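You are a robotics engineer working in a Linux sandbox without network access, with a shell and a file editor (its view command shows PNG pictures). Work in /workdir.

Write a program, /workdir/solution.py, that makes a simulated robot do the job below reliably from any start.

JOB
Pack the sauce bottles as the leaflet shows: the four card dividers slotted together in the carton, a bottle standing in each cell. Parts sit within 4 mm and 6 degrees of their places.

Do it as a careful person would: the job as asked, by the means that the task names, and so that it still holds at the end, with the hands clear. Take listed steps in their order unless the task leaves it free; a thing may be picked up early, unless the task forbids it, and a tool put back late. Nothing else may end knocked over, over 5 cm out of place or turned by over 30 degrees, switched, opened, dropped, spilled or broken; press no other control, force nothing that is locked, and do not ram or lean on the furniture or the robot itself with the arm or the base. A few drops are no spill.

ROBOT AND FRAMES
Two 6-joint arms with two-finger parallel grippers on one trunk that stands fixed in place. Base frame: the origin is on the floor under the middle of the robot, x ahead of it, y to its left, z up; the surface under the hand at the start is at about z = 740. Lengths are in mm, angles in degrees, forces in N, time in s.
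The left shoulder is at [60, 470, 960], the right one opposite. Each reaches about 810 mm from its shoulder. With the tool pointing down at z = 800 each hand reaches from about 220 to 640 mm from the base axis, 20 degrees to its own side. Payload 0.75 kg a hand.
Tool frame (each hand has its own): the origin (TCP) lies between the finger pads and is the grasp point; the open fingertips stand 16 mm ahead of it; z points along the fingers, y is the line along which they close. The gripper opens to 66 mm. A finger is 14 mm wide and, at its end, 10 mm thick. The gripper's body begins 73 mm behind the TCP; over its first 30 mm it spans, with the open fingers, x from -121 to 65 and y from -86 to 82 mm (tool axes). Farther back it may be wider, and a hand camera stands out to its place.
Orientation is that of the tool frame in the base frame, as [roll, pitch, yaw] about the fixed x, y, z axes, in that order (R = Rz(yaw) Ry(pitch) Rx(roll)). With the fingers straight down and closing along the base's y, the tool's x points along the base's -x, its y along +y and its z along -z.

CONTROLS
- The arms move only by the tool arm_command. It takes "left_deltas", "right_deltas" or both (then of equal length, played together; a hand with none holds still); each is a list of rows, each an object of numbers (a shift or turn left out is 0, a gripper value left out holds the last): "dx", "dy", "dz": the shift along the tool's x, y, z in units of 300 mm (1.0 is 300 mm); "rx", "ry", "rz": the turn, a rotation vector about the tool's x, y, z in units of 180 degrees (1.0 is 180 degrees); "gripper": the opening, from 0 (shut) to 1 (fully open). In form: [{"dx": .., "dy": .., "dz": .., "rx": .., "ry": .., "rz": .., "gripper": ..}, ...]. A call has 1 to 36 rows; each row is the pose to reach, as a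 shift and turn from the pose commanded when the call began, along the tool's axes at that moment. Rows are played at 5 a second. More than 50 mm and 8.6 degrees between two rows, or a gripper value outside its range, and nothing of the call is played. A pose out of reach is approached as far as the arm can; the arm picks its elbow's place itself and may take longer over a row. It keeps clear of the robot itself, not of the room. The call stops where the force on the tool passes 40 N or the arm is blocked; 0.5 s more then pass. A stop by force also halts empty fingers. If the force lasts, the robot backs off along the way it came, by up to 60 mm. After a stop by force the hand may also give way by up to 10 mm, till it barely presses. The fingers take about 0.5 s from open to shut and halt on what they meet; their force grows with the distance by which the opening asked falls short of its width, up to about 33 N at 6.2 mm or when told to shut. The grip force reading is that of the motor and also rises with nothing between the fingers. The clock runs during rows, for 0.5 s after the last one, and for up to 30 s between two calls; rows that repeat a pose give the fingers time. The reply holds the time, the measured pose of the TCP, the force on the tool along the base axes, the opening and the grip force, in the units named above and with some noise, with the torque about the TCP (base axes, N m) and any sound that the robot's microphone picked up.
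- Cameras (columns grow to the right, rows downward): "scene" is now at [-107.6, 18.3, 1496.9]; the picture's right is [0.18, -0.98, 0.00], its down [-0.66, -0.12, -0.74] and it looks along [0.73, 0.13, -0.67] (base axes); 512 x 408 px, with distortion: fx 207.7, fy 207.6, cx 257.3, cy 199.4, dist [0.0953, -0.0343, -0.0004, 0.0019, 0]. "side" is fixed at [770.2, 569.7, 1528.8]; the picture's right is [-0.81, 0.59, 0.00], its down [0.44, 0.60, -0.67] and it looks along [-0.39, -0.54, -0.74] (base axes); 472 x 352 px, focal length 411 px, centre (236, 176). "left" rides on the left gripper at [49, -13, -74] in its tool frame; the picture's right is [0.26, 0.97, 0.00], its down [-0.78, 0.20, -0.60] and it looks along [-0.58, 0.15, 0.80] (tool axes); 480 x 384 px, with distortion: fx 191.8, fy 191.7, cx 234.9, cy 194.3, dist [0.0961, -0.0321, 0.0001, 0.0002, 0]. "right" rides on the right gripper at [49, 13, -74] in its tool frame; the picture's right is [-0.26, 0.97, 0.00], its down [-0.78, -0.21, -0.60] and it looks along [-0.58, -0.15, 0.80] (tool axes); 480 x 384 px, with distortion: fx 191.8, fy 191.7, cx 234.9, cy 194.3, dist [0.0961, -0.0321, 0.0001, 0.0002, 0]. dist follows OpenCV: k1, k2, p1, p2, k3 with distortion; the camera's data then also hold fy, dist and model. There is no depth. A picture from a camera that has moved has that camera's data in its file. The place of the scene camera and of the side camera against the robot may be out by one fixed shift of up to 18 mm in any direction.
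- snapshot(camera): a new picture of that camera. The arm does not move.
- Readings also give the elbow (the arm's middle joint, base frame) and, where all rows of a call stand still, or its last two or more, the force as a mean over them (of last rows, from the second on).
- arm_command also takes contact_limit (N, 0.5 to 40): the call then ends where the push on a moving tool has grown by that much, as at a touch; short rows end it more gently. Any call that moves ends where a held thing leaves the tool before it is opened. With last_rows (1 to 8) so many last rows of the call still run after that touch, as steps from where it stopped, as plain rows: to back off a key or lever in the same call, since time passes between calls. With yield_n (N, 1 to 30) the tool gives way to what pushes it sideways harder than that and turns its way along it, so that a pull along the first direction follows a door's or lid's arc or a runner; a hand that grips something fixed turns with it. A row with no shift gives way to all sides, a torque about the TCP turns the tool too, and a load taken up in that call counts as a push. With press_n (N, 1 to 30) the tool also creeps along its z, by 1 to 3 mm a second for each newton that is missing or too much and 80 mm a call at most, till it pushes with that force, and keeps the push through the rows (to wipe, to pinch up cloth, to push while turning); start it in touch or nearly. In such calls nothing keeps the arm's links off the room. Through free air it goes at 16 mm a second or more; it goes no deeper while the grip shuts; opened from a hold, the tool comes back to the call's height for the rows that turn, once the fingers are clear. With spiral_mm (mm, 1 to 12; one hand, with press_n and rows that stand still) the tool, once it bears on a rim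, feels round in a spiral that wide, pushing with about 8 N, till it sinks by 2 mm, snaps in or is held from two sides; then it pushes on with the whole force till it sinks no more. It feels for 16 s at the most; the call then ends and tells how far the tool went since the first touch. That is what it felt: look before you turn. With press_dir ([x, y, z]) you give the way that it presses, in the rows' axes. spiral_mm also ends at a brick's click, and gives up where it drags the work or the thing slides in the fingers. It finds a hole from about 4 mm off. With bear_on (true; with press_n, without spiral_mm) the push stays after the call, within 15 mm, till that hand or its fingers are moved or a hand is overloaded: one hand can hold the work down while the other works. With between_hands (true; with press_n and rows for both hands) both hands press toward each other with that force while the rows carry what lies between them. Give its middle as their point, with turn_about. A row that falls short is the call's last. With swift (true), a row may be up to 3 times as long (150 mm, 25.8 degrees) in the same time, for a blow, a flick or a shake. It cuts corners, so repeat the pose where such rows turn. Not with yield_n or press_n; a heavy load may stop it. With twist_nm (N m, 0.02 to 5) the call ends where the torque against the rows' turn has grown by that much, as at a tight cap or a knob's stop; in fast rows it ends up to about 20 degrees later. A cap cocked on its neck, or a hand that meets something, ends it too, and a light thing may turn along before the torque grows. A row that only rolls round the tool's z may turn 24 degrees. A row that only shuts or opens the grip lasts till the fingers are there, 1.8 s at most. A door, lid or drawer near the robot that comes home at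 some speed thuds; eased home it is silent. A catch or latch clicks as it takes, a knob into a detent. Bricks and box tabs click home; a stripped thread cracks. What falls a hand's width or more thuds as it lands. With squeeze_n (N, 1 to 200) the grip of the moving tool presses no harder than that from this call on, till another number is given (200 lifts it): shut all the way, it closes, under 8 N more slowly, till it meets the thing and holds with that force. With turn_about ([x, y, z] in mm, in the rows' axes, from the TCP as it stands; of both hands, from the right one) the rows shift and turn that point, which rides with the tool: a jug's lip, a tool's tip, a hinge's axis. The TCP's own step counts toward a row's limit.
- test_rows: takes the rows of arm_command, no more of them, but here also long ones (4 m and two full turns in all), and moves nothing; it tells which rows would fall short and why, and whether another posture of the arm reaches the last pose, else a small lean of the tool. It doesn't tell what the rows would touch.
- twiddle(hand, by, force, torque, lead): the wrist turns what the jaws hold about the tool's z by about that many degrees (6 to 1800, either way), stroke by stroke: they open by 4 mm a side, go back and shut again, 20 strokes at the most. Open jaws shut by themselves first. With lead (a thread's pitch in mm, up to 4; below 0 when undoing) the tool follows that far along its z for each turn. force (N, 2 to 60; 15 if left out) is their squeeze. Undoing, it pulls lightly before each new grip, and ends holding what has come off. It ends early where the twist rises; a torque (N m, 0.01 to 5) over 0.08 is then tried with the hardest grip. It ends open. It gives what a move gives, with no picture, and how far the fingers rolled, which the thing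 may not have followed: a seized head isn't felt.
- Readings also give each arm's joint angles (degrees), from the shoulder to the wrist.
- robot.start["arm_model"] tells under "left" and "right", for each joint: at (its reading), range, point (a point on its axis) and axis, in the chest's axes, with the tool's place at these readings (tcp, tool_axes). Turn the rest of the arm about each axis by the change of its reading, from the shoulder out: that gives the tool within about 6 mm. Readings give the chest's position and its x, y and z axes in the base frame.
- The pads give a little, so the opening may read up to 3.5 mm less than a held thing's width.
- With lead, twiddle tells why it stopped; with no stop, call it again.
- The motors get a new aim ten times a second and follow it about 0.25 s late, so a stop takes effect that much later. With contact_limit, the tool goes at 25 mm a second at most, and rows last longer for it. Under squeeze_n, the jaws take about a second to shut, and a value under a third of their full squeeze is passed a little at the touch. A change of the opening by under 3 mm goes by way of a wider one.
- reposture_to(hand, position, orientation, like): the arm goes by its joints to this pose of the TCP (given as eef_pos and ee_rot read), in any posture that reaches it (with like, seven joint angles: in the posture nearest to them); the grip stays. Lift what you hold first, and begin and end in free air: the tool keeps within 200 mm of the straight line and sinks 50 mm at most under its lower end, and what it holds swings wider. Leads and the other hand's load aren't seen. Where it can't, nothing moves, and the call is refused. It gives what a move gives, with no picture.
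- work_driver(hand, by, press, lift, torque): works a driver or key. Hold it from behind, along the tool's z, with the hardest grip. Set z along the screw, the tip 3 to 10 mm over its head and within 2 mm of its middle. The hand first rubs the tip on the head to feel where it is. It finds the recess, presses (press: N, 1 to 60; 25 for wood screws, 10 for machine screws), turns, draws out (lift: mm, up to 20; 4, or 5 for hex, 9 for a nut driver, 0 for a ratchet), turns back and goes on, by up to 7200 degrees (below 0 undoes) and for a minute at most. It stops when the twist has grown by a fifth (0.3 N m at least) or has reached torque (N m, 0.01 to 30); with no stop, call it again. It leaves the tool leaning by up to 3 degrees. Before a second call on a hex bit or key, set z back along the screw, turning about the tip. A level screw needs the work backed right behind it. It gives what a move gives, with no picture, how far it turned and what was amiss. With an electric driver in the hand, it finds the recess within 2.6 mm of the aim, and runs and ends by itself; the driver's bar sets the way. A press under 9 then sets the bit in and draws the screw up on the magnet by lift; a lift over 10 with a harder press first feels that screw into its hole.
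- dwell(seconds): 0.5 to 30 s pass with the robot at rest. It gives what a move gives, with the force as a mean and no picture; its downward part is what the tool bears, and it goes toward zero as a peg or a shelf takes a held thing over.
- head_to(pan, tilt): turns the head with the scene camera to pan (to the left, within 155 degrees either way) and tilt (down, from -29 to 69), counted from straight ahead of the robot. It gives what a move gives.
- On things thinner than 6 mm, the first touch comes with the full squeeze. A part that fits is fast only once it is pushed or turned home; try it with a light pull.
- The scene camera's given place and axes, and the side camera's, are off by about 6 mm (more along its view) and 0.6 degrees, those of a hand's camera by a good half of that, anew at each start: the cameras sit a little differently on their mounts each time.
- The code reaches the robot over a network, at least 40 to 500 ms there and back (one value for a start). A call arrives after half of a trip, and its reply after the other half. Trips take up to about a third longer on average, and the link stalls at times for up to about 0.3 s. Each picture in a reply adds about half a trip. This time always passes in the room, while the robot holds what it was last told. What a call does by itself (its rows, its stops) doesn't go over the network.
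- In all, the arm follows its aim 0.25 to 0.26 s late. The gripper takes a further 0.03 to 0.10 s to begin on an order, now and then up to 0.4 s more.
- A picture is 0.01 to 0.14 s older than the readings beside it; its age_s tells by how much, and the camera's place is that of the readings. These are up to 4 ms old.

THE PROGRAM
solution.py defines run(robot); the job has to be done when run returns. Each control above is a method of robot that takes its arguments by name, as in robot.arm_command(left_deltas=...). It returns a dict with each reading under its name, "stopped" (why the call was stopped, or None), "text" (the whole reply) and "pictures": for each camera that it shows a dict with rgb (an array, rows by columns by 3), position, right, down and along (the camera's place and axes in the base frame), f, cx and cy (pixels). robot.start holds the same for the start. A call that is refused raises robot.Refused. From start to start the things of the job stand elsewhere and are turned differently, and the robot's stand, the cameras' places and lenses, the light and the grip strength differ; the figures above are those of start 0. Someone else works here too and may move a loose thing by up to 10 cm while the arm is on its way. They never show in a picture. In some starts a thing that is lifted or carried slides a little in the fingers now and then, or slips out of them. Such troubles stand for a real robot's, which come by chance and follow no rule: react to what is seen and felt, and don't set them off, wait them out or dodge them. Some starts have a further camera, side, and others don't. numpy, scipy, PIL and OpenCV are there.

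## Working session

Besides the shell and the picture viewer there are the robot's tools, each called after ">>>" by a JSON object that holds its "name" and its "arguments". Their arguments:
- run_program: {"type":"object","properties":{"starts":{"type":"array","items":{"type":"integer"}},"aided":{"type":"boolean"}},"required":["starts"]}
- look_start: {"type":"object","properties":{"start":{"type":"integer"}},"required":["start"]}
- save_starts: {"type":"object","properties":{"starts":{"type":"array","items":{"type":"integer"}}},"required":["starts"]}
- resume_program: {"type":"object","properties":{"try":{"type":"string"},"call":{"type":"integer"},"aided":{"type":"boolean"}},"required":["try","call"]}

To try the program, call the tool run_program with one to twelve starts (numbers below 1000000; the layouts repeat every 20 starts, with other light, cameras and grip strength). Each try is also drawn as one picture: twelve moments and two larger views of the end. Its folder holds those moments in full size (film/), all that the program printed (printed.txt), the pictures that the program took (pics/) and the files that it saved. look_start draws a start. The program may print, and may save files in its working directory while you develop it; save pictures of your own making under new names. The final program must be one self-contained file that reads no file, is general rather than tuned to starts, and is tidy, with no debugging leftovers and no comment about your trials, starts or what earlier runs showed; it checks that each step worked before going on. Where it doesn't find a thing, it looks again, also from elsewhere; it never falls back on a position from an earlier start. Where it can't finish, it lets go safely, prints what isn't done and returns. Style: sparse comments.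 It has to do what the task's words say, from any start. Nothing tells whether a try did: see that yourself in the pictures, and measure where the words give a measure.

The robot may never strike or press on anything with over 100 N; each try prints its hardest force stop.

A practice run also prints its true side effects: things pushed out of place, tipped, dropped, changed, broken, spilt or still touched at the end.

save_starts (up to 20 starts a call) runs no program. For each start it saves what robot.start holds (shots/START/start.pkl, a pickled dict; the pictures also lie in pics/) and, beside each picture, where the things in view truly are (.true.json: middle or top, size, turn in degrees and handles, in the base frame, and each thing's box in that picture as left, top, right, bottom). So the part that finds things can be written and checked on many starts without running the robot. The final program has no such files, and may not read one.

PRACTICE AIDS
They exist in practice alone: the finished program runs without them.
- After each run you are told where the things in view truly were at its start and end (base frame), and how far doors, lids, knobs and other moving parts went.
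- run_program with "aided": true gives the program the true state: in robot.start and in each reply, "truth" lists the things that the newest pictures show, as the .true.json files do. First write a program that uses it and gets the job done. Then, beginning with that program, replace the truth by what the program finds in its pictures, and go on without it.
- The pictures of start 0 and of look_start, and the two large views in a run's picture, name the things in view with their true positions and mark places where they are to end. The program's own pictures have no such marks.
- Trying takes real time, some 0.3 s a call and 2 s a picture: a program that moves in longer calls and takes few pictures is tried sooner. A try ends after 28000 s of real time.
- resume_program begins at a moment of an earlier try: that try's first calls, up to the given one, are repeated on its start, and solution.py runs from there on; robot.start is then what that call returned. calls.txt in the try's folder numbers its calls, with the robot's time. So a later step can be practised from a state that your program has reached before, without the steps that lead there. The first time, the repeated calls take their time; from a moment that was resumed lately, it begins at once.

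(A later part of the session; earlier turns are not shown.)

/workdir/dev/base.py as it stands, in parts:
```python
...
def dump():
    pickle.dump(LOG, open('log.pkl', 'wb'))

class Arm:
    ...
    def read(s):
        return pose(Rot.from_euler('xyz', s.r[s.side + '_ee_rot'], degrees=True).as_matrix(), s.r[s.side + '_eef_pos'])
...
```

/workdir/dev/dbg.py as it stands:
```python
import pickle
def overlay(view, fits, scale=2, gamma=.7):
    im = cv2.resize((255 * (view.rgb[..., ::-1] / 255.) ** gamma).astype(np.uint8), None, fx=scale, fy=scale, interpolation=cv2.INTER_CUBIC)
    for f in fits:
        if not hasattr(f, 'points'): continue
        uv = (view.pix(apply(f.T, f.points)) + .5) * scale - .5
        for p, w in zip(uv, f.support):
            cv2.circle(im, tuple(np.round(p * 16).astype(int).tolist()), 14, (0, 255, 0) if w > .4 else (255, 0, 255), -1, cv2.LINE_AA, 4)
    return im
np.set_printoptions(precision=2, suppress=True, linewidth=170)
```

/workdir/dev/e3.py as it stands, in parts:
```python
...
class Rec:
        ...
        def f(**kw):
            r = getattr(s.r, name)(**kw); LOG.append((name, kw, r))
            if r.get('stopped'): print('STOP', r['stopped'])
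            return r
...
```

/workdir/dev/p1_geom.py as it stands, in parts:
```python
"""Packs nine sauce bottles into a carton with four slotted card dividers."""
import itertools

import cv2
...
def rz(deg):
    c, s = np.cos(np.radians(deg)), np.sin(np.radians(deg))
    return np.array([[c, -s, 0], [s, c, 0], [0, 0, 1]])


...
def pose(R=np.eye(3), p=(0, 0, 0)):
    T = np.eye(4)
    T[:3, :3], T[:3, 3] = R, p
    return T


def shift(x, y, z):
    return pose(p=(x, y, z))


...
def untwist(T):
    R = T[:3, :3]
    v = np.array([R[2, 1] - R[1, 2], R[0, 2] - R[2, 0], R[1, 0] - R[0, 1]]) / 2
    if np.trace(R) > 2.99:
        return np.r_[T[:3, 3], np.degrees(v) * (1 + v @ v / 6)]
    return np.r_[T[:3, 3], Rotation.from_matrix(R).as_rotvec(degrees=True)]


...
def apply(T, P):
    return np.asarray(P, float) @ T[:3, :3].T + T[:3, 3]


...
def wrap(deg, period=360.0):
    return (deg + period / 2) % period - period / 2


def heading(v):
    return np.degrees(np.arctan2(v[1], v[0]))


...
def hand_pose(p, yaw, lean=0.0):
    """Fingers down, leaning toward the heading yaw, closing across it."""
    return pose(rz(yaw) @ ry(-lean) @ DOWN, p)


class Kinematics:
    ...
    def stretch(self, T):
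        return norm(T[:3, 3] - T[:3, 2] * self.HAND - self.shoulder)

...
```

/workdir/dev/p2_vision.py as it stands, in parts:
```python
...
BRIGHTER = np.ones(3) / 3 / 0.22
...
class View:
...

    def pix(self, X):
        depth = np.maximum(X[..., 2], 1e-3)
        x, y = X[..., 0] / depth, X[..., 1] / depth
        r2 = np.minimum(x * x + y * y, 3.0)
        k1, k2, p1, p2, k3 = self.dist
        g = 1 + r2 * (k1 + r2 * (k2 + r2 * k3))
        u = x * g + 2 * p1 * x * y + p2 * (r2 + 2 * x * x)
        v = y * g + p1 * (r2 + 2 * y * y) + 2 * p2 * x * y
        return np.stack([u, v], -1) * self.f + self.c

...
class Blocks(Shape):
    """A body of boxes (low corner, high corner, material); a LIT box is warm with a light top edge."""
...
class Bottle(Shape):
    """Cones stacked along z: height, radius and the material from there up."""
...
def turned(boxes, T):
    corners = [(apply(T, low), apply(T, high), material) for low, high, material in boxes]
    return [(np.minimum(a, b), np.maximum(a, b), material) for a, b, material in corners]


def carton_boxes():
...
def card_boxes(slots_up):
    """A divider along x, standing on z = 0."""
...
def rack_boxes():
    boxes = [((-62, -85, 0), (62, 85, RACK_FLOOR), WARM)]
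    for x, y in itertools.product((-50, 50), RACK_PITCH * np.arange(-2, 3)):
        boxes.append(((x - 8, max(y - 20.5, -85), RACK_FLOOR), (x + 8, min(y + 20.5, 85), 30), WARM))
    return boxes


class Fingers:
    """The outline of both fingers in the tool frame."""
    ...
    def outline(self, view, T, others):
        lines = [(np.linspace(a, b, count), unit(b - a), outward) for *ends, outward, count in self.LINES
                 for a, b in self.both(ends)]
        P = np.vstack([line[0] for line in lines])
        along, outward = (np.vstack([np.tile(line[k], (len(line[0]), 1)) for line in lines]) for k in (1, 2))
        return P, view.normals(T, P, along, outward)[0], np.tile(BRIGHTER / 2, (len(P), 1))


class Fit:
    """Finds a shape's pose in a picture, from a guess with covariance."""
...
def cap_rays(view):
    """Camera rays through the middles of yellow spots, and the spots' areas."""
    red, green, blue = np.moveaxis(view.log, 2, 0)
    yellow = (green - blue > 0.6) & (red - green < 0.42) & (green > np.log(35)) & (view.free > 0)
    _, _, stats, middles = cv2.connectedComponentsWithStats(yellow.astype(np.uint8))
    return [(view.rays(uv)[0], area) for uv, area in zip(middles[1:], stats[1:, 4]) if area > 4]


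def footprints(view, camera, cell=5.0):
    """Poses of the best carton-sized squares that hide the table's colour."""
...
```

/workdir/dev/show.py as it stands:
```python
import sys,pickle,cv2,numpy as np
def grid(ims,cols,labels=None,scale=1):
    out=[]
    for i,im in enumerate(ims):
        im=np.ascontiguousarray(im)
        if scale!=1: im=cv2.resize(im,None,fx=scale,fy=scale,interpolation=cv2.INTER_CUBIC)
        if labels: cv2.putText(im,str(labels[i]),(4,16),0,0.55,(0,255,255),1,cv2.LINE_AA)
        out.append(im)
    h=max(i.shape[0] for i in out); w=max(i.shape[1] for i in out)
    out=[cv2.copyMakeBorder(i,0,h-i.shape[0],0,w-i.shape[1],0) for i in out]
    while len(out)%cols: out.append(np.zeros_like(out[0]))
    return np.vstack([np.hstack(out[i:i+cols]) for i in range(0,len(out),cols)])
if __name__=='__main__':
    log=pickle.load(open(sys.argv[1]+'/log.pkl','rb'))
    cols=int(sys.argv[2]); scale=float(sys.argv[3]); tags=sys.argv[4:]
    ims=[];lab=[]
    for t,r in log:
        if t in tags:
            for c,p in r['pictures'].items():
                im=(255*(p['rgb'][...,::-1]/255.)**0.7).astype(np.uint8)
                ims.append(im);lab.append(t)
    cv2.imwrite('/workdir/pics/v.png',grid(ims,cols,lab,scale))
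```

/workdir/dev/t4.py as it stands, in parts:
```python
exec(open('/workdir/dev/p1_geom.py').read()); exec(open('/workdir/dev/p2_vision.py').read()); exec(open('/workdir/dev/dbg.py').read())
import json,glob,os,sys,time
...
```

View /workdir/pics/v.png

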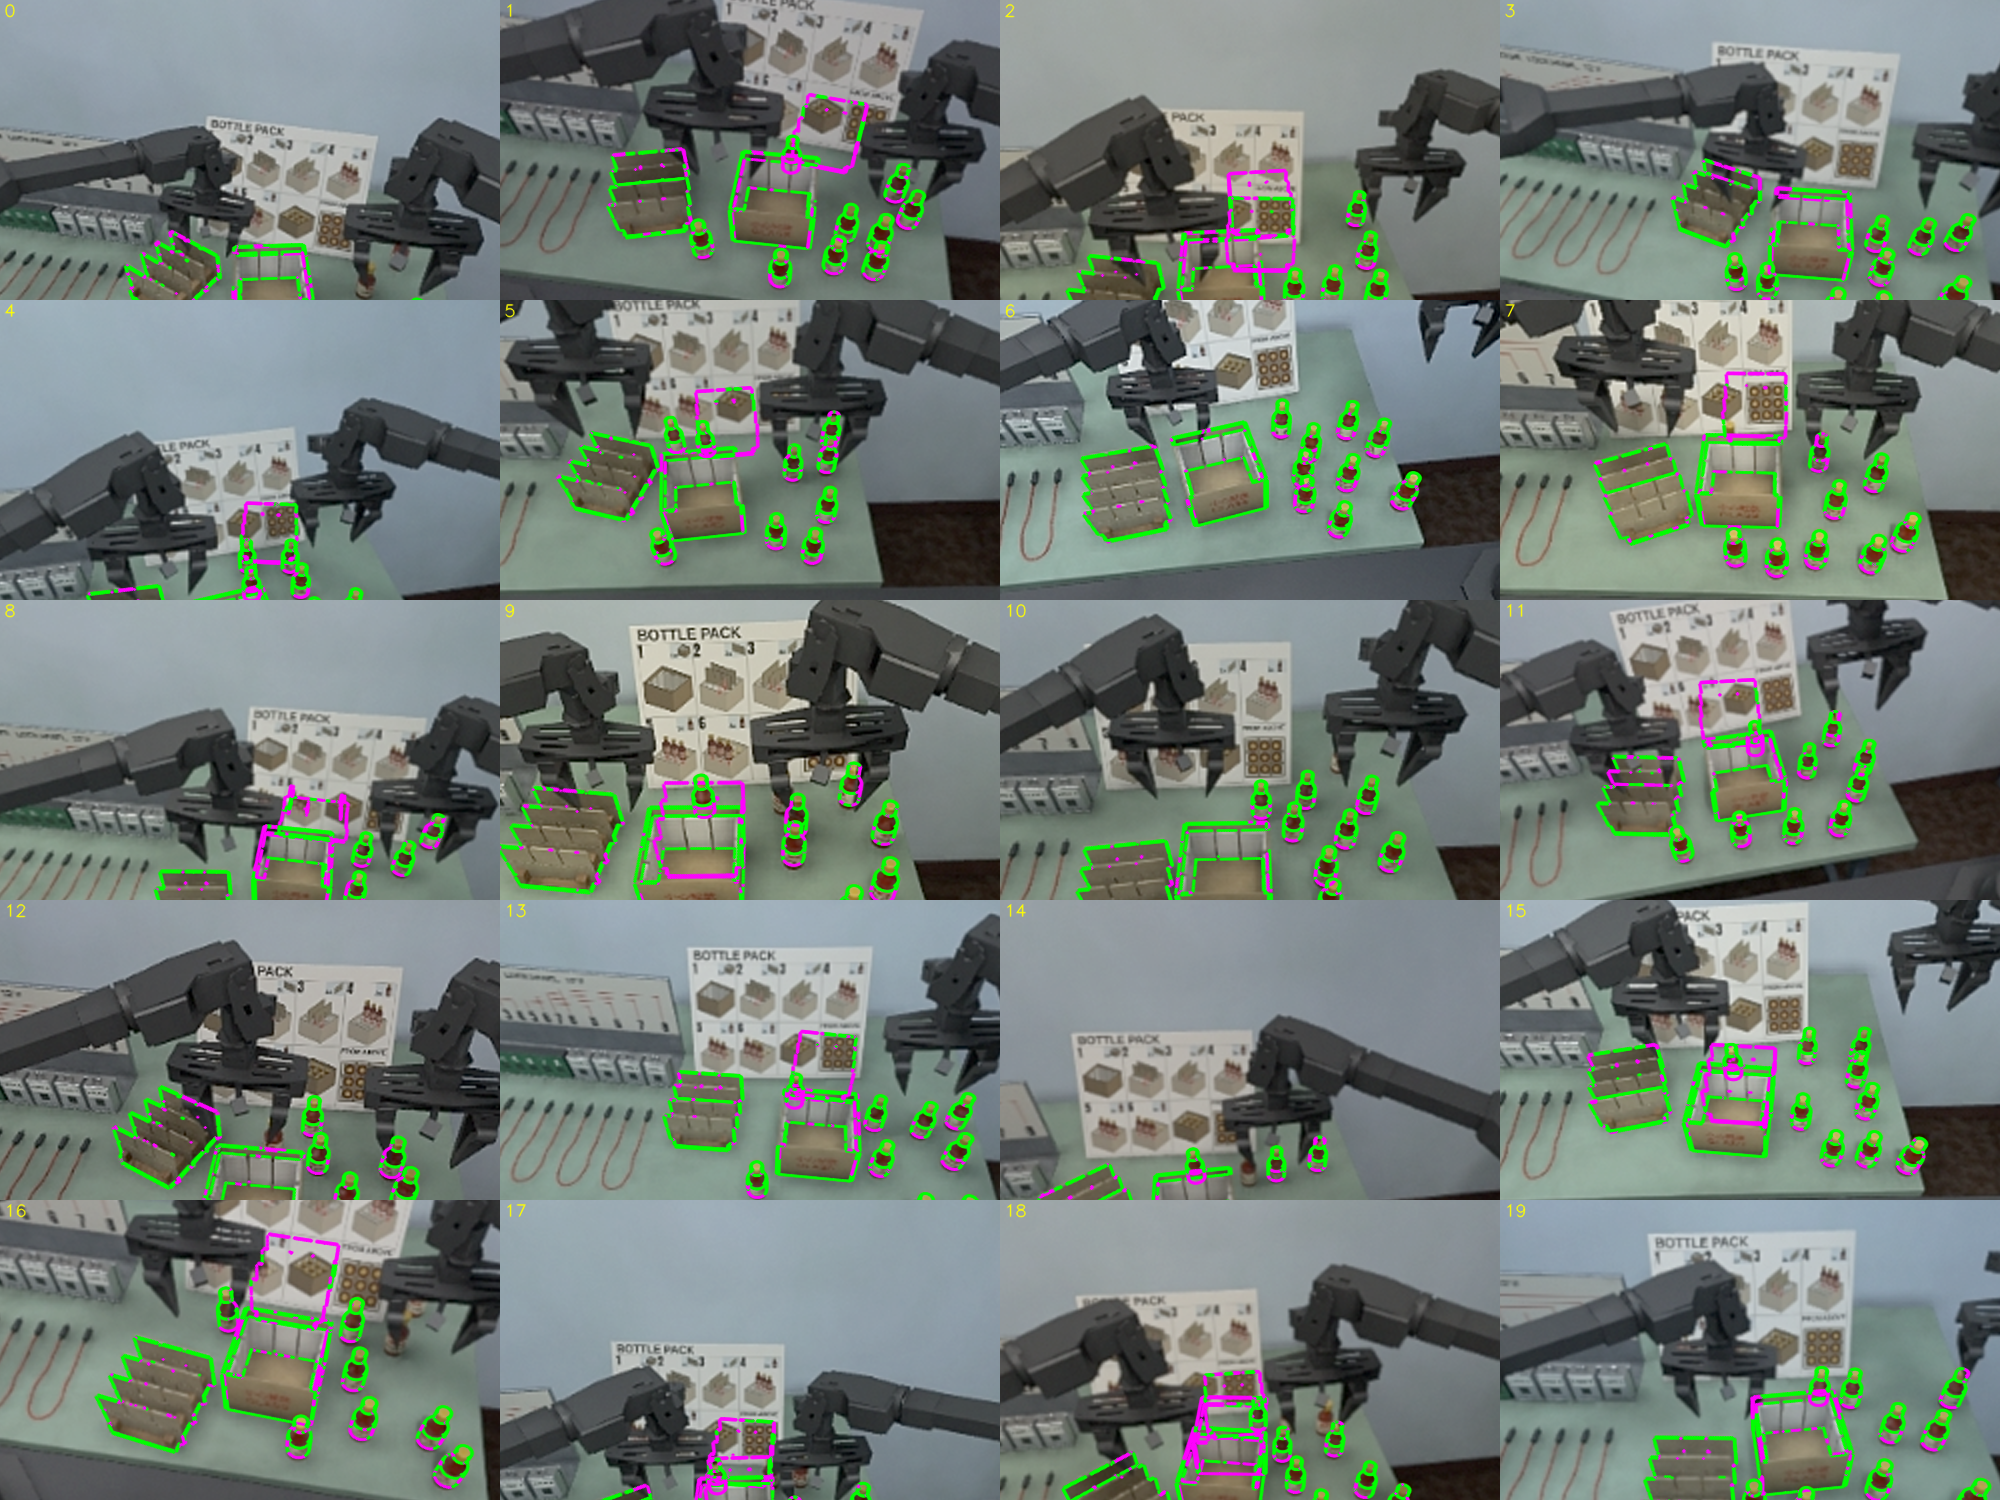

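```bash
cd /workdir; cat > dev/t5.py <<'E'
exec(open('/workdir/dev/p1_geom.py').read()); exec(open('/workdir/dev/p2_vision.py').read()); exec(open('/workdir/dev/dbg.py').read())
import json,glob,os,sys,time
box=Blocks(carton_boxes()); rack=Blocks(rack_boxes()+[b for k in range(4) for b in turned(card_boxes(k<2),shift(0,(k-1.5)*45,6))]); bot=Bottle()
L={}
for s in range(20):
    st=pickle.load(open('shots/%d/start.pkl'%s,'rb'))
    fs=glob.glob('shots/%d/pics/*.true.json'%s)
    if fs:
        tr={(t['name'],tuple(t['centre'])):t for f in fs for t in json.load(open(f))['things']}.values()
        g=lambda n:[t for t in tr if t['name']==n]
        L[s]=dict(box=g('bottle carton')[0]['centre'][:2]+[wrap(g('bottle carton')[0]['yaw'],90)],rack=g('divider holder')[0]['centre'][:2]+[g('divider holder')[0]['yaw']],bots=[t['centre'][:2] for t in g('sauce bottle')])
        continue
    v=View(st['pictures']['scene']); C=v.given
    F=footprints(v,C); cov=np.diag([10,10,1,.6,.6,6])**2
    b=C@max((Fit(v,box,inv(C)@T,cov) for T in F),key=lambda f:f.score).T
    r=C@max((Fit(v,rack,inv(C)@T@pose(rz(-90)),cov) for T in F),key=lambda f:f.score).T
    bots=[]
    for ray,area in cap_rays(v):
        d=C[:3,:3]@ray; p=C[:3,3]+d*(829-C[2,3])/d[2]
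        if d[2]<0 and 200<p[0]<800 and abs(p[1])<550: bots.append(p[:2].round().tolist())
    L[s]=dict(box=[*b[:2,3].round(),round(heading(b[:3,0]))],rack=[*r[:2,3].round(),round(heading(r[:3,0]))],bots=bots)
json.dump(L,open('dev/layouts.json','w'))
print(Kinematics(st,'left').range.T)
import matplotlib; matplotlib.use('Agg')
E
python dev/t5.py 2>&1 | tail -4
cat > dev/t6.py <<'E'
exec(open('/workdir/dev/p1_geom.py').read()); exec(open('/workdir/dev/dbg.py').read())
import json,sys
sys.path.insert(0,'dev')
from show import grid
from scipy.optimize import linear_sum_assignment
L=json.load(open('dev/layouts.json')); st=pickle.load(open('shots/6/start.pkl','rb'))
K=[Kinematics(st,s) for s in ('left','right')]
LIM=592
def need(k,p,yaw,z):
    for lean in (15,20,25,30,35,40):
        if k.stretch(hand_pose([p[0],p[1],z],yaw,lean)@shift(0,0,-7))<LIM: return lean
    return 99
rad=lambda k,p: heading(np.subtract(p[:2],k.shoulder[:2]))
def cards(x,y,a):
    T=pose(rz(a),(x,y,0))
    return max([need(K[0],apply(T,[s,0,0]),a-90,930) for s in (-23,23)]+[need(K[0],apply(T,[0,s,0]),a,930) for s in (-23,23)])
def bots(x,y,a,B):
    T=pose(rz(a),(x,y,0)); cells=[apply(T,[i,j,0]) for i in (46,0,-46) for j in (46,0,-46)]
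    nc=np.array([[need(k,c,rad(k,c),948) for c in cells] for k in K]); nb=np.array([[need(k,b,rad(k,b),948) for b in B] for k in K])
    cost=np.maximum(nb[:,:,None],nc[:,None,:]).min(0); i,j=linear_sum_assignment(cost**3.)
    return sorted(cost[i,j].tolist())[::-1][:4], nb.min(0).max()
ims=[]
for s,l in L.items():
    x,y,a=l['box']; R=pose(rz(l['rack'][2]),(*l['rack'][:2],0))
    print(s,l['box'],'cards',cards(x,y,a),'rack',max(need(K[0],apply(R,[0,d,0]),l['rack'][2],930) for d in (-67,67)),'bots',*bots(x,y,a,l['bots']))
    im=np.full((290,450,3),255,np.uint8); px=lambda p:(int(225-p[1]/2),int(390-p[0]/2))
    for T,h in ((pose(rz(a),(x,y,0)),(78,78)),(R,(73,85))):
        cv2.polylines(im,[np.array([px(apply(T,[u*h[0],v*h[1],0])) for u,v in ((1,1),(1,-1),(-1,-1),(-1,1))])],True,(0,90,160),2)
    for b in l['bots']: cv2.circle(im,px(b),9,(0,0,200),-1)
    for k in K:
        for r in (640,680): cv2.circle(im,px(k.shoulder),r//2,(180,180,180),1)
    cv2.putText(im,s,(5,20),0,.7,(0,0,0),2); cv2.rectangle(im,(0,0),(449,289),(0,0,0))
    ims.append(im)
cv2.imwrite('pics/v.png',grid(ims,4))
E
python dev/t6.py
```

```text
  File "/workdir/dev/t5.py", line 11, in <module>
    L[s]=dict(box=g('bottle carton')[0]['centre'][:2]+[wrap(g('bottle carton')[0]['yaw'],90)],rack=g('divider holder')[0]['centre'][:2]+[g('divider holder')[0]['yaw']],bots=[t['centre'][:2] for t in g('sauce bottle')])
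                                                                                                   ~~~~~~~~~~~~~~~~~~~^^^
IndexError: list index out of rangeTraceback (most recent call last):
  File "/workdir/dev/t6.py", line 6, in <module>
    L=json.load(open('dev/layouts.json')); st=pickle.load(open('shots/6/start.pkl','rb'))
                ~~~~^^^^^^^^^^^^^^^^^^^^
FileNotFoundError: [Errno 2] No such file or directory: 'dev/layouts.json'
```

View /workdir/pics/v.png

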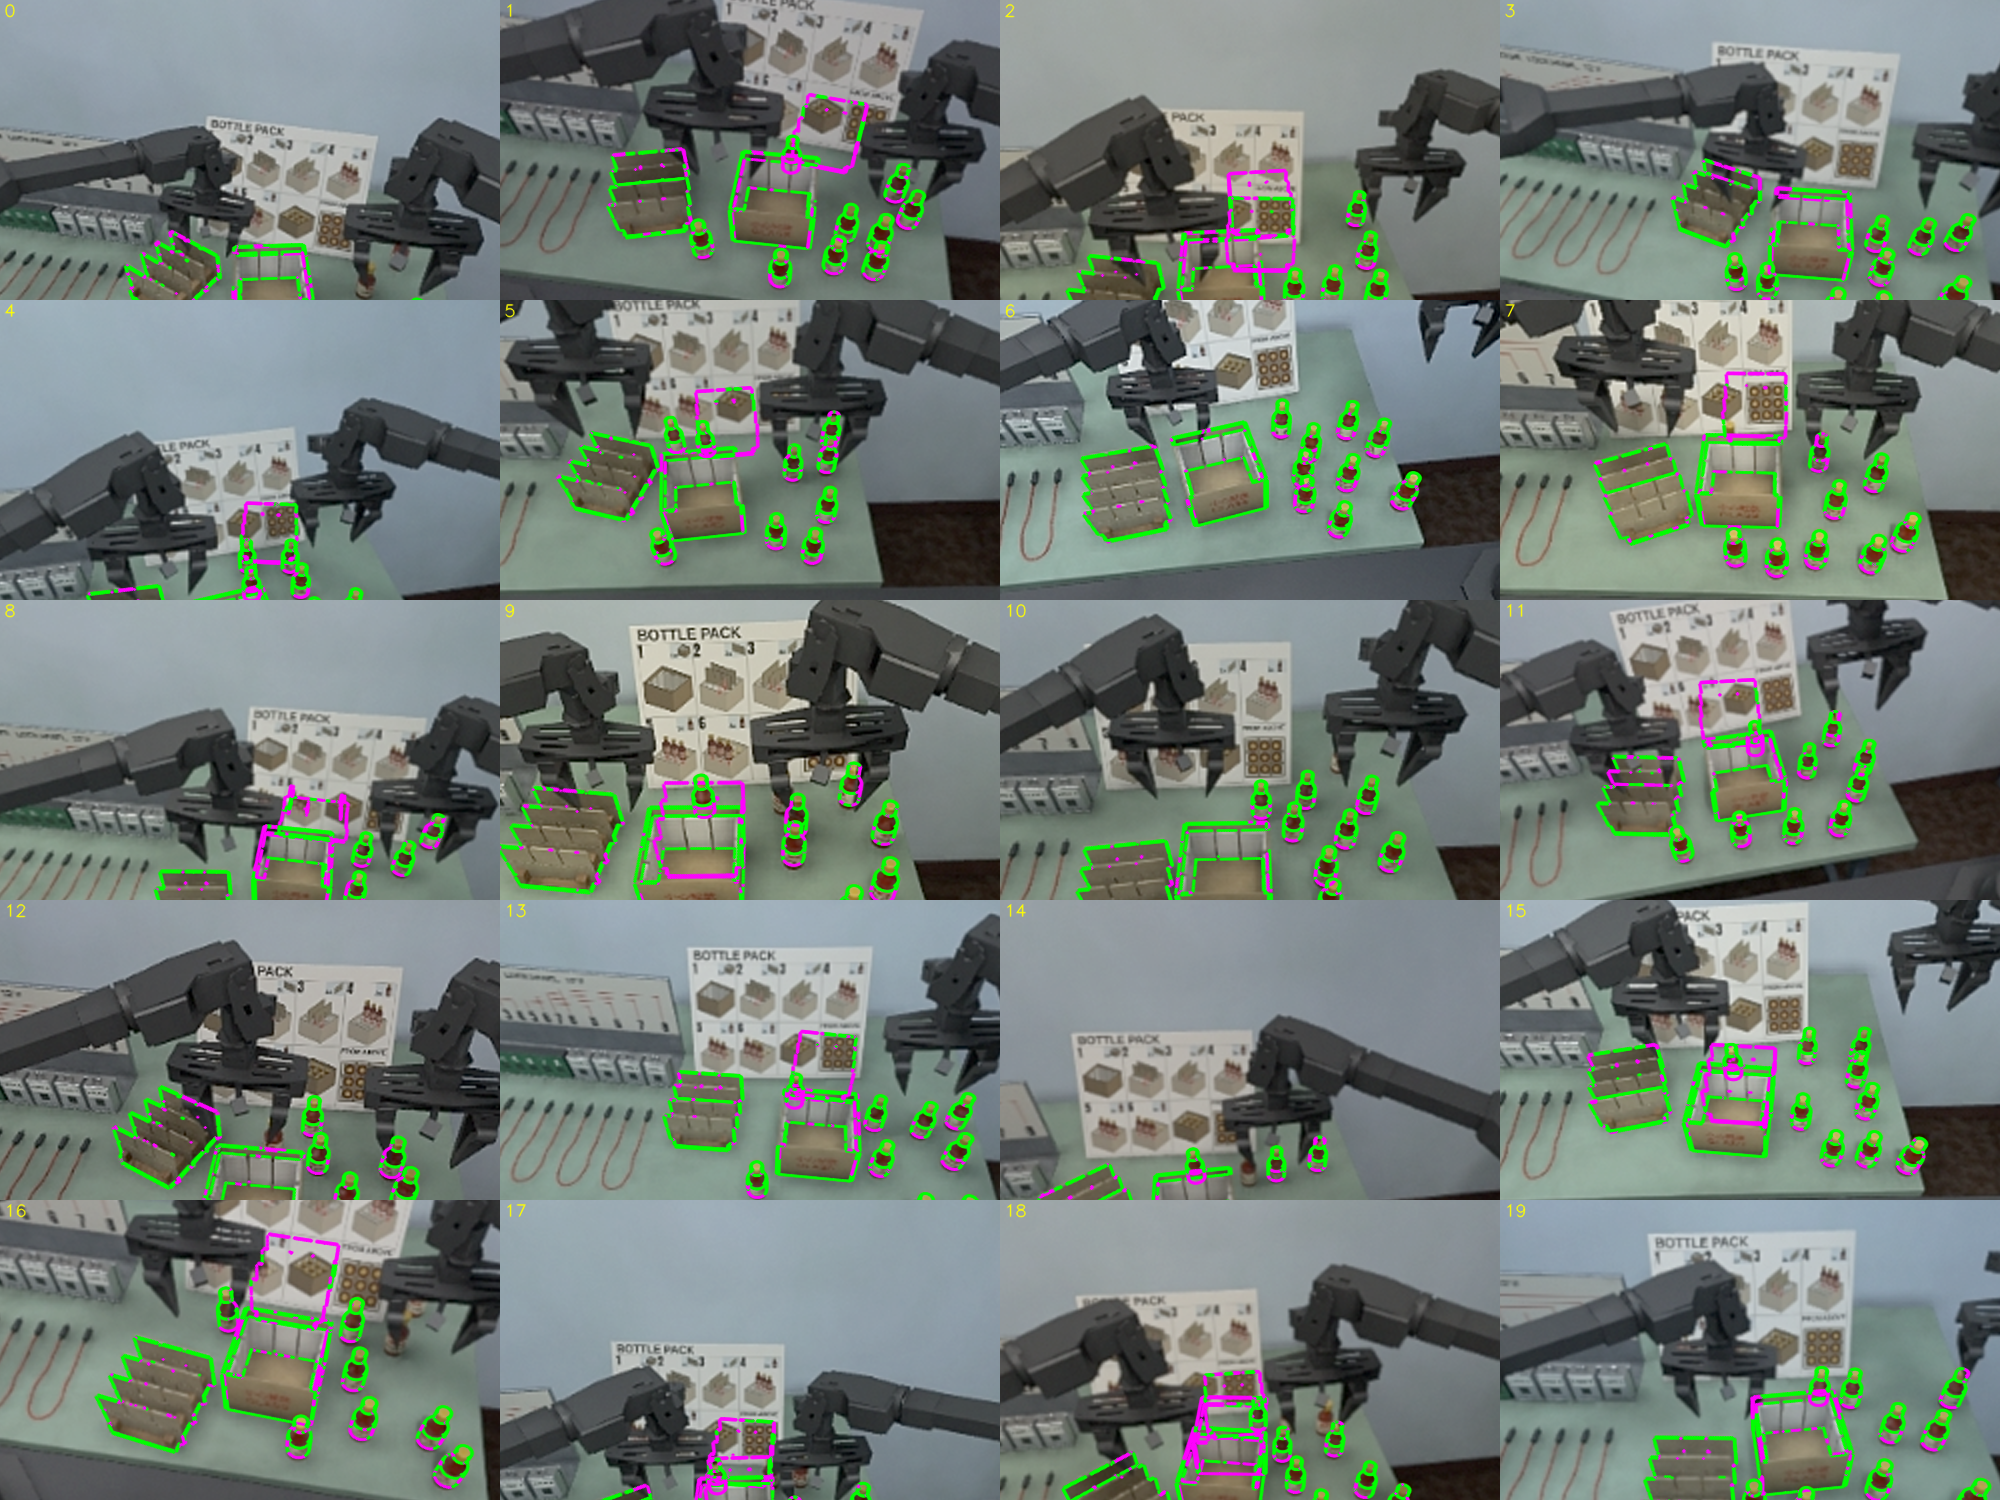

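```bash
cd /workdir; python - <<'E'
s=open('dev/t5.py').read()
s=s.replace("    if fs:\n","    if fs and any('holder' in open(f).read() for f in fs):\n").replace("import matplotlib; matplotlib.use('Agg')\n","")
open('dev/t5.py','w').write(s)
E
python dev/t5.py && python dev/t6.py && python -c "
import cv2; im=cv2.imread('pics/v.png'); cv2.imwrite('pics/lay.png',cv2.resize(im,None,fx=.75,fy=.75,interpolation=cv2.INTER_AREA))"
```

```text
[[-175. -104.    2. -175. -105. -175.]
 [ 175.   70.  178.  175.  126.  175.]]
0 [471.0, 113.0, 13] cards 15 rack 15 bots [35, 25, 25, 15] 15
1 [461.0, 78.0, 1] cards 15 rack 15 bots [35, 30, 25, 25] 35
2 [524.0, 9.0, -2.0] cards 99 rack 15 bots [40, 40, 35, 30] 30
3 [443.0, 36.0, 7.0] cards 20 rack 15 bots [25, 25, 20, 15] 15
4 [371.0, -38.0, 6] cards 40 rack 15 bots [30, 15, 15, 15] 30
5 [440.0, 128.0, 7] cards 15 rack 15 bots [40, 35, 35, 25] 25
6 [417.0, 15.0, 11.0] cards 25 rack 15 bots [30, 25, 25, 15] 15
7 [461.0, 49.0, 0.0] cards 15 rack 15 bots [30, 25, 25, 20] 25
8 [477.0, 13.0, -1.0] cards 30 rack 15 bots [30, 25, 25, 20] 15
9 [412.0, 97.0, -2.0] cards 15 rack 15 bots [30, 30, 30, 30] 30
10 [377.0, 46.0, -1] cards 15 rack 15 bots [30, 20, 20, 15] 30
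11 [504.0, -94.0, 0.0] cards 99 rack 99 bots [30, 20, 15, 15] 30
12 [364.0, 95.0, 1.0] cards 15 rack 15 bots [40, 25, 25, 20] 40
13 [454.0, -33.0, 0] cards 99 rack 15 bots [35, 20, 15, 15] 35
14 [422.0, 57.0, 0] cards 15 rack 15 bots [25, 20, 20, 15] 25
15 [402.0, 59.0, -7] cards 15 rack 15 bots [30, 25, 25, 20] 20
16 [433.0, 84.0, -4.0] cards 15 rack 15 bots [35, 30, 30, 25] 35
17 [418.0, -13.0, -5] cards 25 rack 15 bots [30, 15, 15, 15] 30
18 [463.0, -8.0, -13.0] cards 40 rack 15 bots [35, 30, 25, 25] 35
19 [436.0, -56.0, 7.0] cards 99 rack 15 bots [25, 15, 15, 15] 25
```

View /workdir/pics/lay.png

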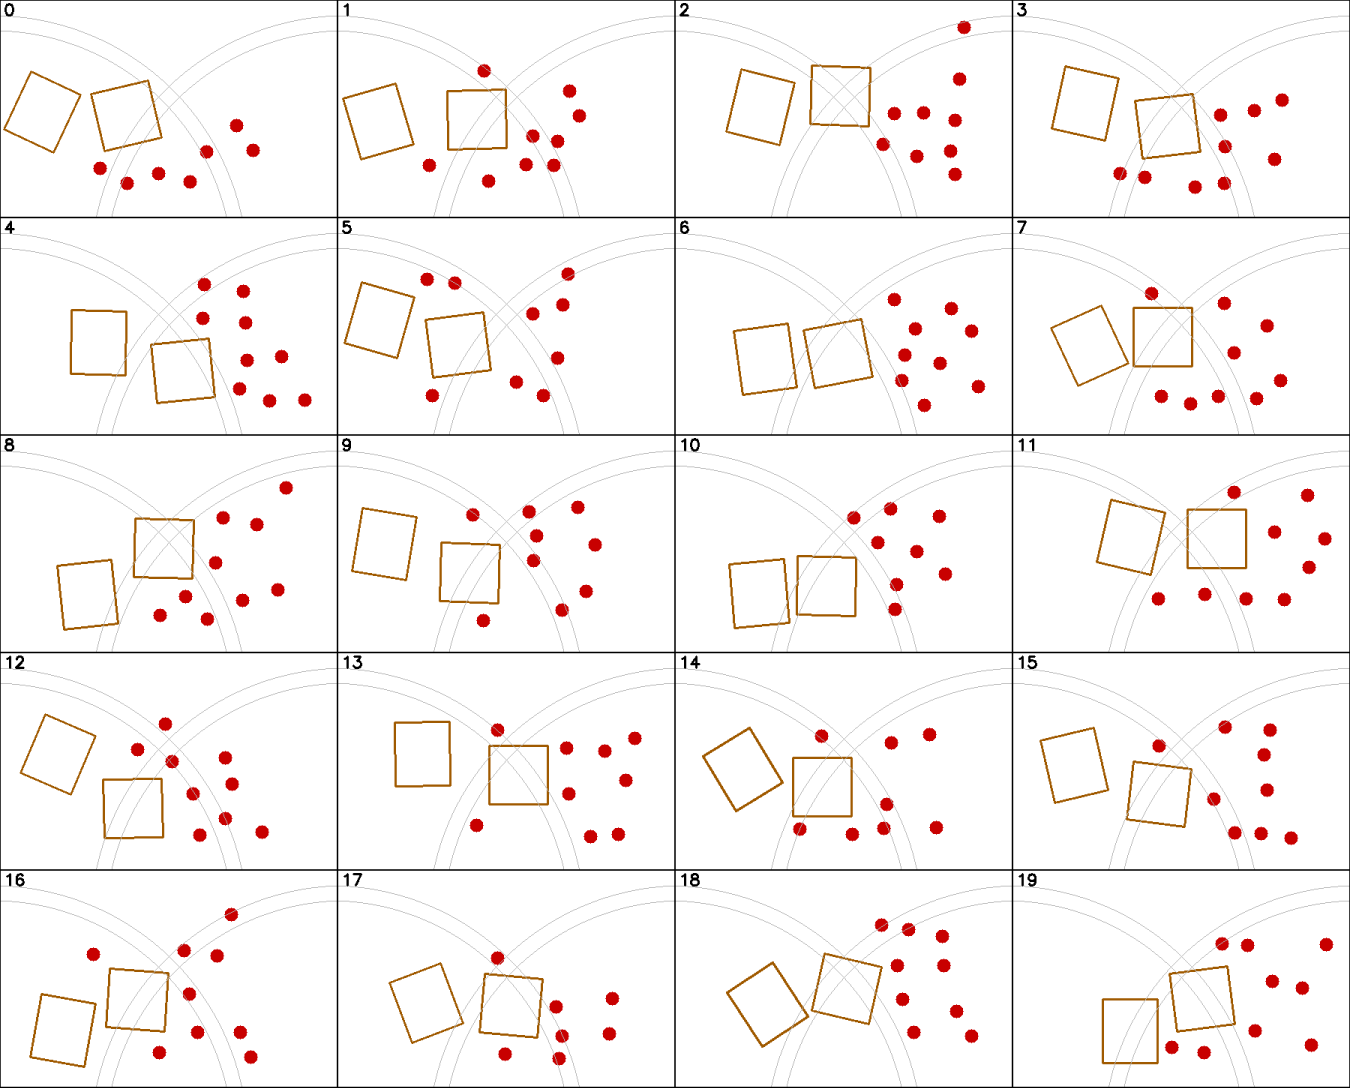

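```bash
cd /workdir; cat > dev/t7.py <<'E'
exec(open('/workdir/dev/p1_geom.py').read()); exec(open('/workdir/dev/p2_vision.py').read()); exec(open('/workdir/dev/dbg.py').read())
import sys; sys.path.insert(0,'dev')
from show import grid
log=pickle.load(open('runs/005_start6/log.pkl','rb'))
gap={'left':66,'right':66}; n=0; ims=[]
for name,kw,r in log[1:]:
    if name!='snapshot':
        gap={s:r[s+'_finger_gap'] for s in gap}; continue
    n+=1; s=kw['camera']; k=1 if s=='left' else -1
    if s=='right' and n>9: continue
    mount=pose(Rotation.from_euler("xyz", [-36.67, 0, 90 - 14.85 * k], degrees=True).as_matrix(),[48.6, -12.9 * k, -73.9])
    v=View(r['pictures'][s]); f=Fit(v,Fingers(gap[s]),inv(mount),np.diag([3,3,3,.35,.35,.35])**2)
    if n<20: print(n,s,gap[s],'%.2f'%f.score,untwist(mount@f.T))
    if n in (1,3,5,16): ims.append(overlay(v,[f],3)[300:800,300:1150])
cv2.imwrite('pics/v.png',grid(ims,2))
E
python dev/t7.py
```

```text
1 left 66.1 0.92 [ 2.7  -1.91 -2.98 -0.13 -0.08 -0.98]
2 right 66.2 0.92 [-1.79 -4.72 -1.16  0.4   0.06 -0.03]
3 left 29.8 0.93 [ 2.47 -0.25 -1.6  -0.09 -0.14 -0.51]
4 left 29.8 0.88 [ 2.46 -0.23 -1.59 -0.12 -0.13 -0.48]
5 left 2.0 0.46 [ 1.79  0.71  0.59  0.07 -0.15 -0.02]
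6 left 2.0 0.55 [ 1.78  0.73  0.61  0.08 -0.17 -0.03]
7 right 66.2 0.94 [-1.8  -4.73 -1.15  0.41  0.05 -0.03]
8 left 2.0 0.53 [ 1.81  0.74  0.58  0.07 -0.15 -0.02]
9 right 66.2 0.94 [-1.8  -4.73 -1.17  0.41  0.04 -0.03]
10 left 2.0 0.52 [ 1.79  0.76  0.56  0.06 -0.14 -0.01]
12 left 2.0 0.56 [ 1.82  0.74  0.58  0.07 -0.14 -0.02]
14 left 2.0 0.45 [ 1.82  0.64  0.68  0.14 -0.15 -0.06]
16 left 16.0 0.84 [ 1.28  0.65  1.85  0.11 -0.09 -0.17]
17 left 30.0 0.90 [ 2.29 -0.18 -1.01 -0.05 -0.09 -0.45]
18 left 30.0 0.89 [ 2.25 -0.18 -1.05 -0.09 -0.13 -0.51]
19 left 1.5 0.53 [ 1.77  0.77  0.79  0.18 -0.19 -0.08]
```

View /workdir/pics/v.png

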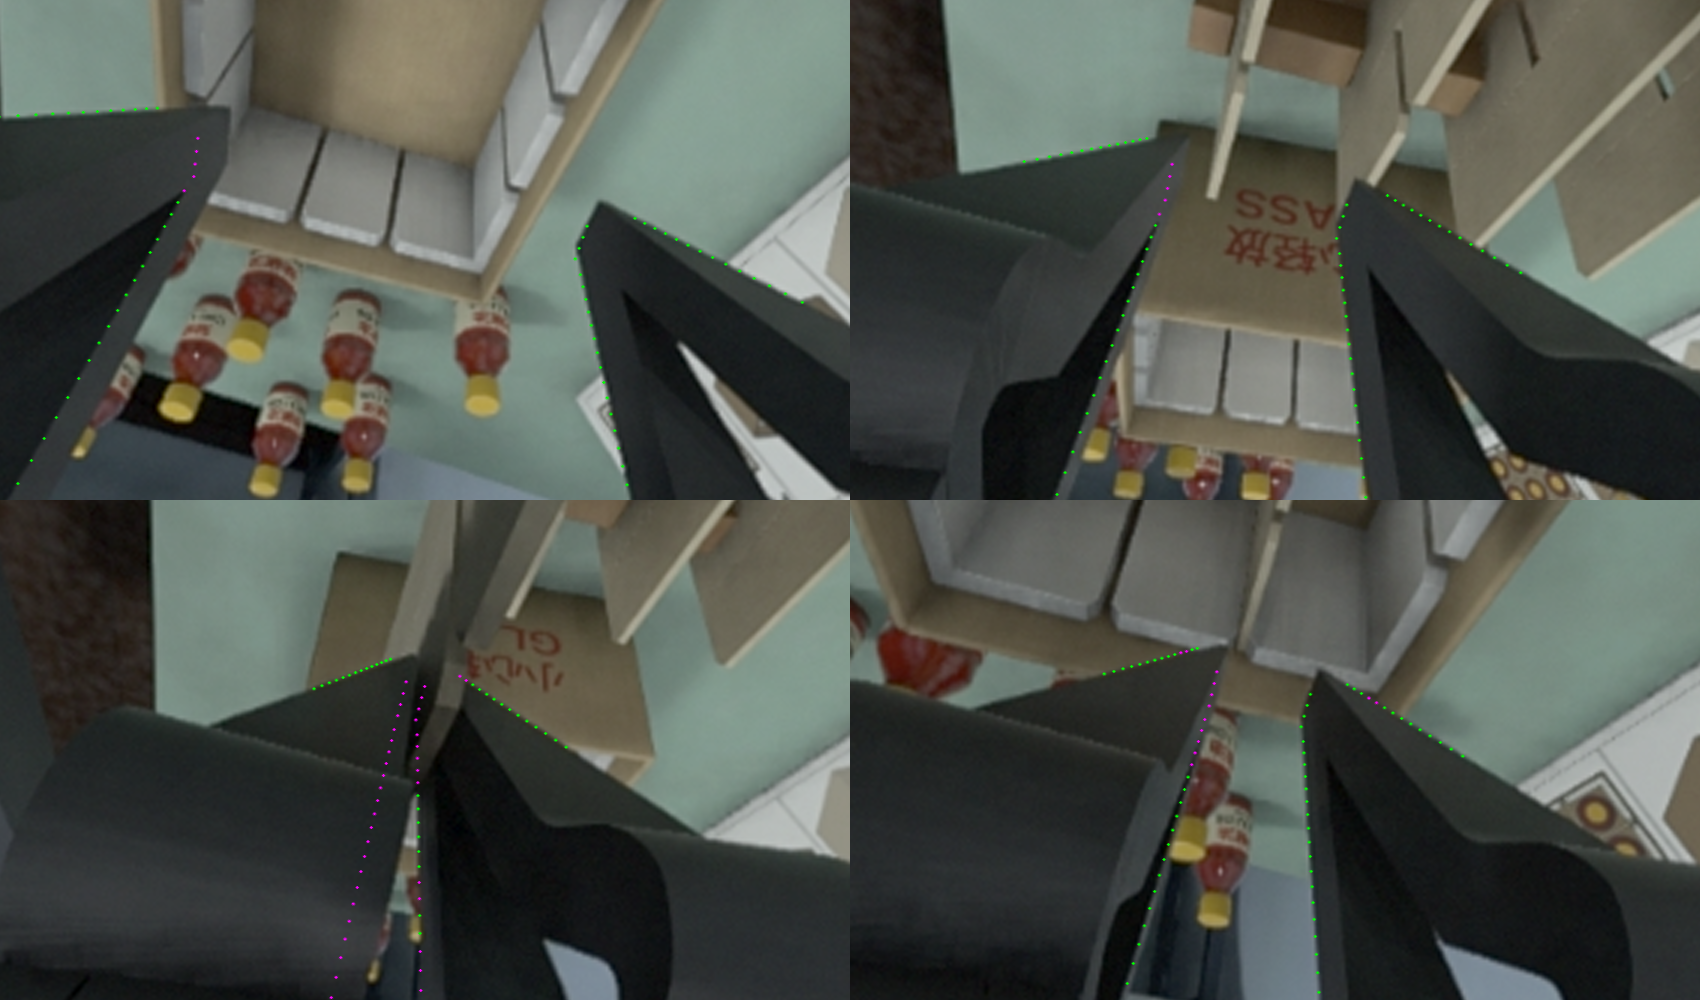

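```bash
cd /workdir; python - <<'E'
s=open('dev/p2_vision.py').read()
s=s.replace('''    def pix(self, X):
''','''    def without_shadows(self):
        """The same view with all dark tones alike, so that only the fingers' outer edges show."""
        view = copy.copy(self)
        view.log = np.maximum(self.log, np.percentile(self.log, 90) - 0.95)
        return view

    def pix(self, X):
''')
s=s.replace("np.tile(BRIGHTER / 2, (len(P), 1))","np.tile(BRIGHTER * 0.7, (len(P), 1))")
open('dev/p2_vision.py','w').write(s)
s=open('dev/p1_geom.py').read()
s=s.replace("import itertools\n","import copy\nimport itertools\n")
open('dev/p1_geom.py','w').write(s)
s=open('dev/t7.py').read()
s=s.replace("f=Fit(v,F","f=Fit(v.without_shadows(),F").replace("if n<20:","if n<45 and (gap[s]>10):")
open('dev/t7.py','w').write(s)
E
python dev/t7.py
cat > dev/t8.py <<'E'
exec(open('/workdir/dev/p1_geom.py').read()); exec(open('/workdir/dev/p2_vision.py').read()); exec(open('/workdir/dev/dbg.py').read())
import sys; sys.path.insert(0,'dev')
from show import grid
ims=[];R={'left':[],'right':[]}
for n in range(20):
  st=pickle.load(open('shots/%d/start.pkl'%n,'rb'))
  for s in ('left','right'):
    k=1 if s=='left' else -1
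    mount=pose(Rotation.from_euler("xyz", [-36.67, 0, 90 - 14.85 * k], degrees=True).as_matrix(),[48.6, -12.9 * k, -73.9])
    v=View(st['pictures'][s]); f=Fit(v.without_shadows(),Fingers(st[s+'_finger_gap']),inv(mount),np.diag([3,3,3,.35,.35,.35])**2)
    R[s].append(np.r_[f.score,untwist(mount@f.T)])
    ims.append(overlay(v,[f],1)[110:290,100:380])
for s in R: print(s,np.array(R[s])[:,0]); print(np.mean(R[s],0),np.std(R[s],0))
cv2.imwrite('pics/v2.png',grid(ims,6))
E
python dev/t8.py
```

```text
1 left 66.1 0.83 [ 0.43  1.35  4.41 -0.05 -0.03 -0.02]
2 right 66.2 0.82 [-1.8  -4.72 -1.17  0.38  0.05 -0.04]
3 left 29.8 0.65 [ 0.31  1.31  4.59  0.05 -0.14 -0.  ]
4 left 29.8 0.66 [ 0.36  1.34  4.45  0.   -0.14  0.03]
7 right 66.2 0.83 [-1.8  -4.72 -1.14  0.4   0.03 -0.03]
9 right 66.2 0.83 [-1.8  -4.73 -1.17  0.41  0.03 -0.03]
16 left 16.0 0.62 [ 0.85  0.88  3.07  0.14 -0.08 -0.1 ]
17 left 30.0 0.58 [ 0.21  1.31  4.69  0.08 -0.07 -0.05]
18 left 30.0 0.65 [ 0.27  1.34  4.65  0.02 -0.11  0.01]
30 left 15.6 0.77 [ 0.6   1.08  3.67  0.11 -0.15 -0.11]
31 left 29.8 0.63 [ 0.03  1.35  5.14  0.14 -0.05 -0.07]
32 left 29.8 0.78 [ 0.22  1.24  4.7   0.09 -0.11 -0.04]
44 left 16.3 0.69 [-0.54  1.46  6.4   0.08 -0.07 -0.02]
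left [0.76 0.68 0.84 0.88 0.85 0.88 0.82 0.83 0.75 0.77 0.81 0.74 0.84 0.84 0.9  0.76 0.93 0.73 0.79 0.94]
[ 0.82  0.54 -0.3   0.17 -0.05 -0.01  0.05] [0.07 2.58 2.38 3.14 0.15 0.1  0.17]
right [0.74 0.73 0.69 0.69 0.85 0.66 0.79 0.81 0.73 0.74 0.83 0.67 0.65 0.88 0.83 0.85 0.68 0.84 0.8  0.72]
[ 0.76  0.23 -0.96  0.03  0.15 -0.   -0.03] [0.07 2.69 2.24 2.95 0.14 0.09 0.08]
```

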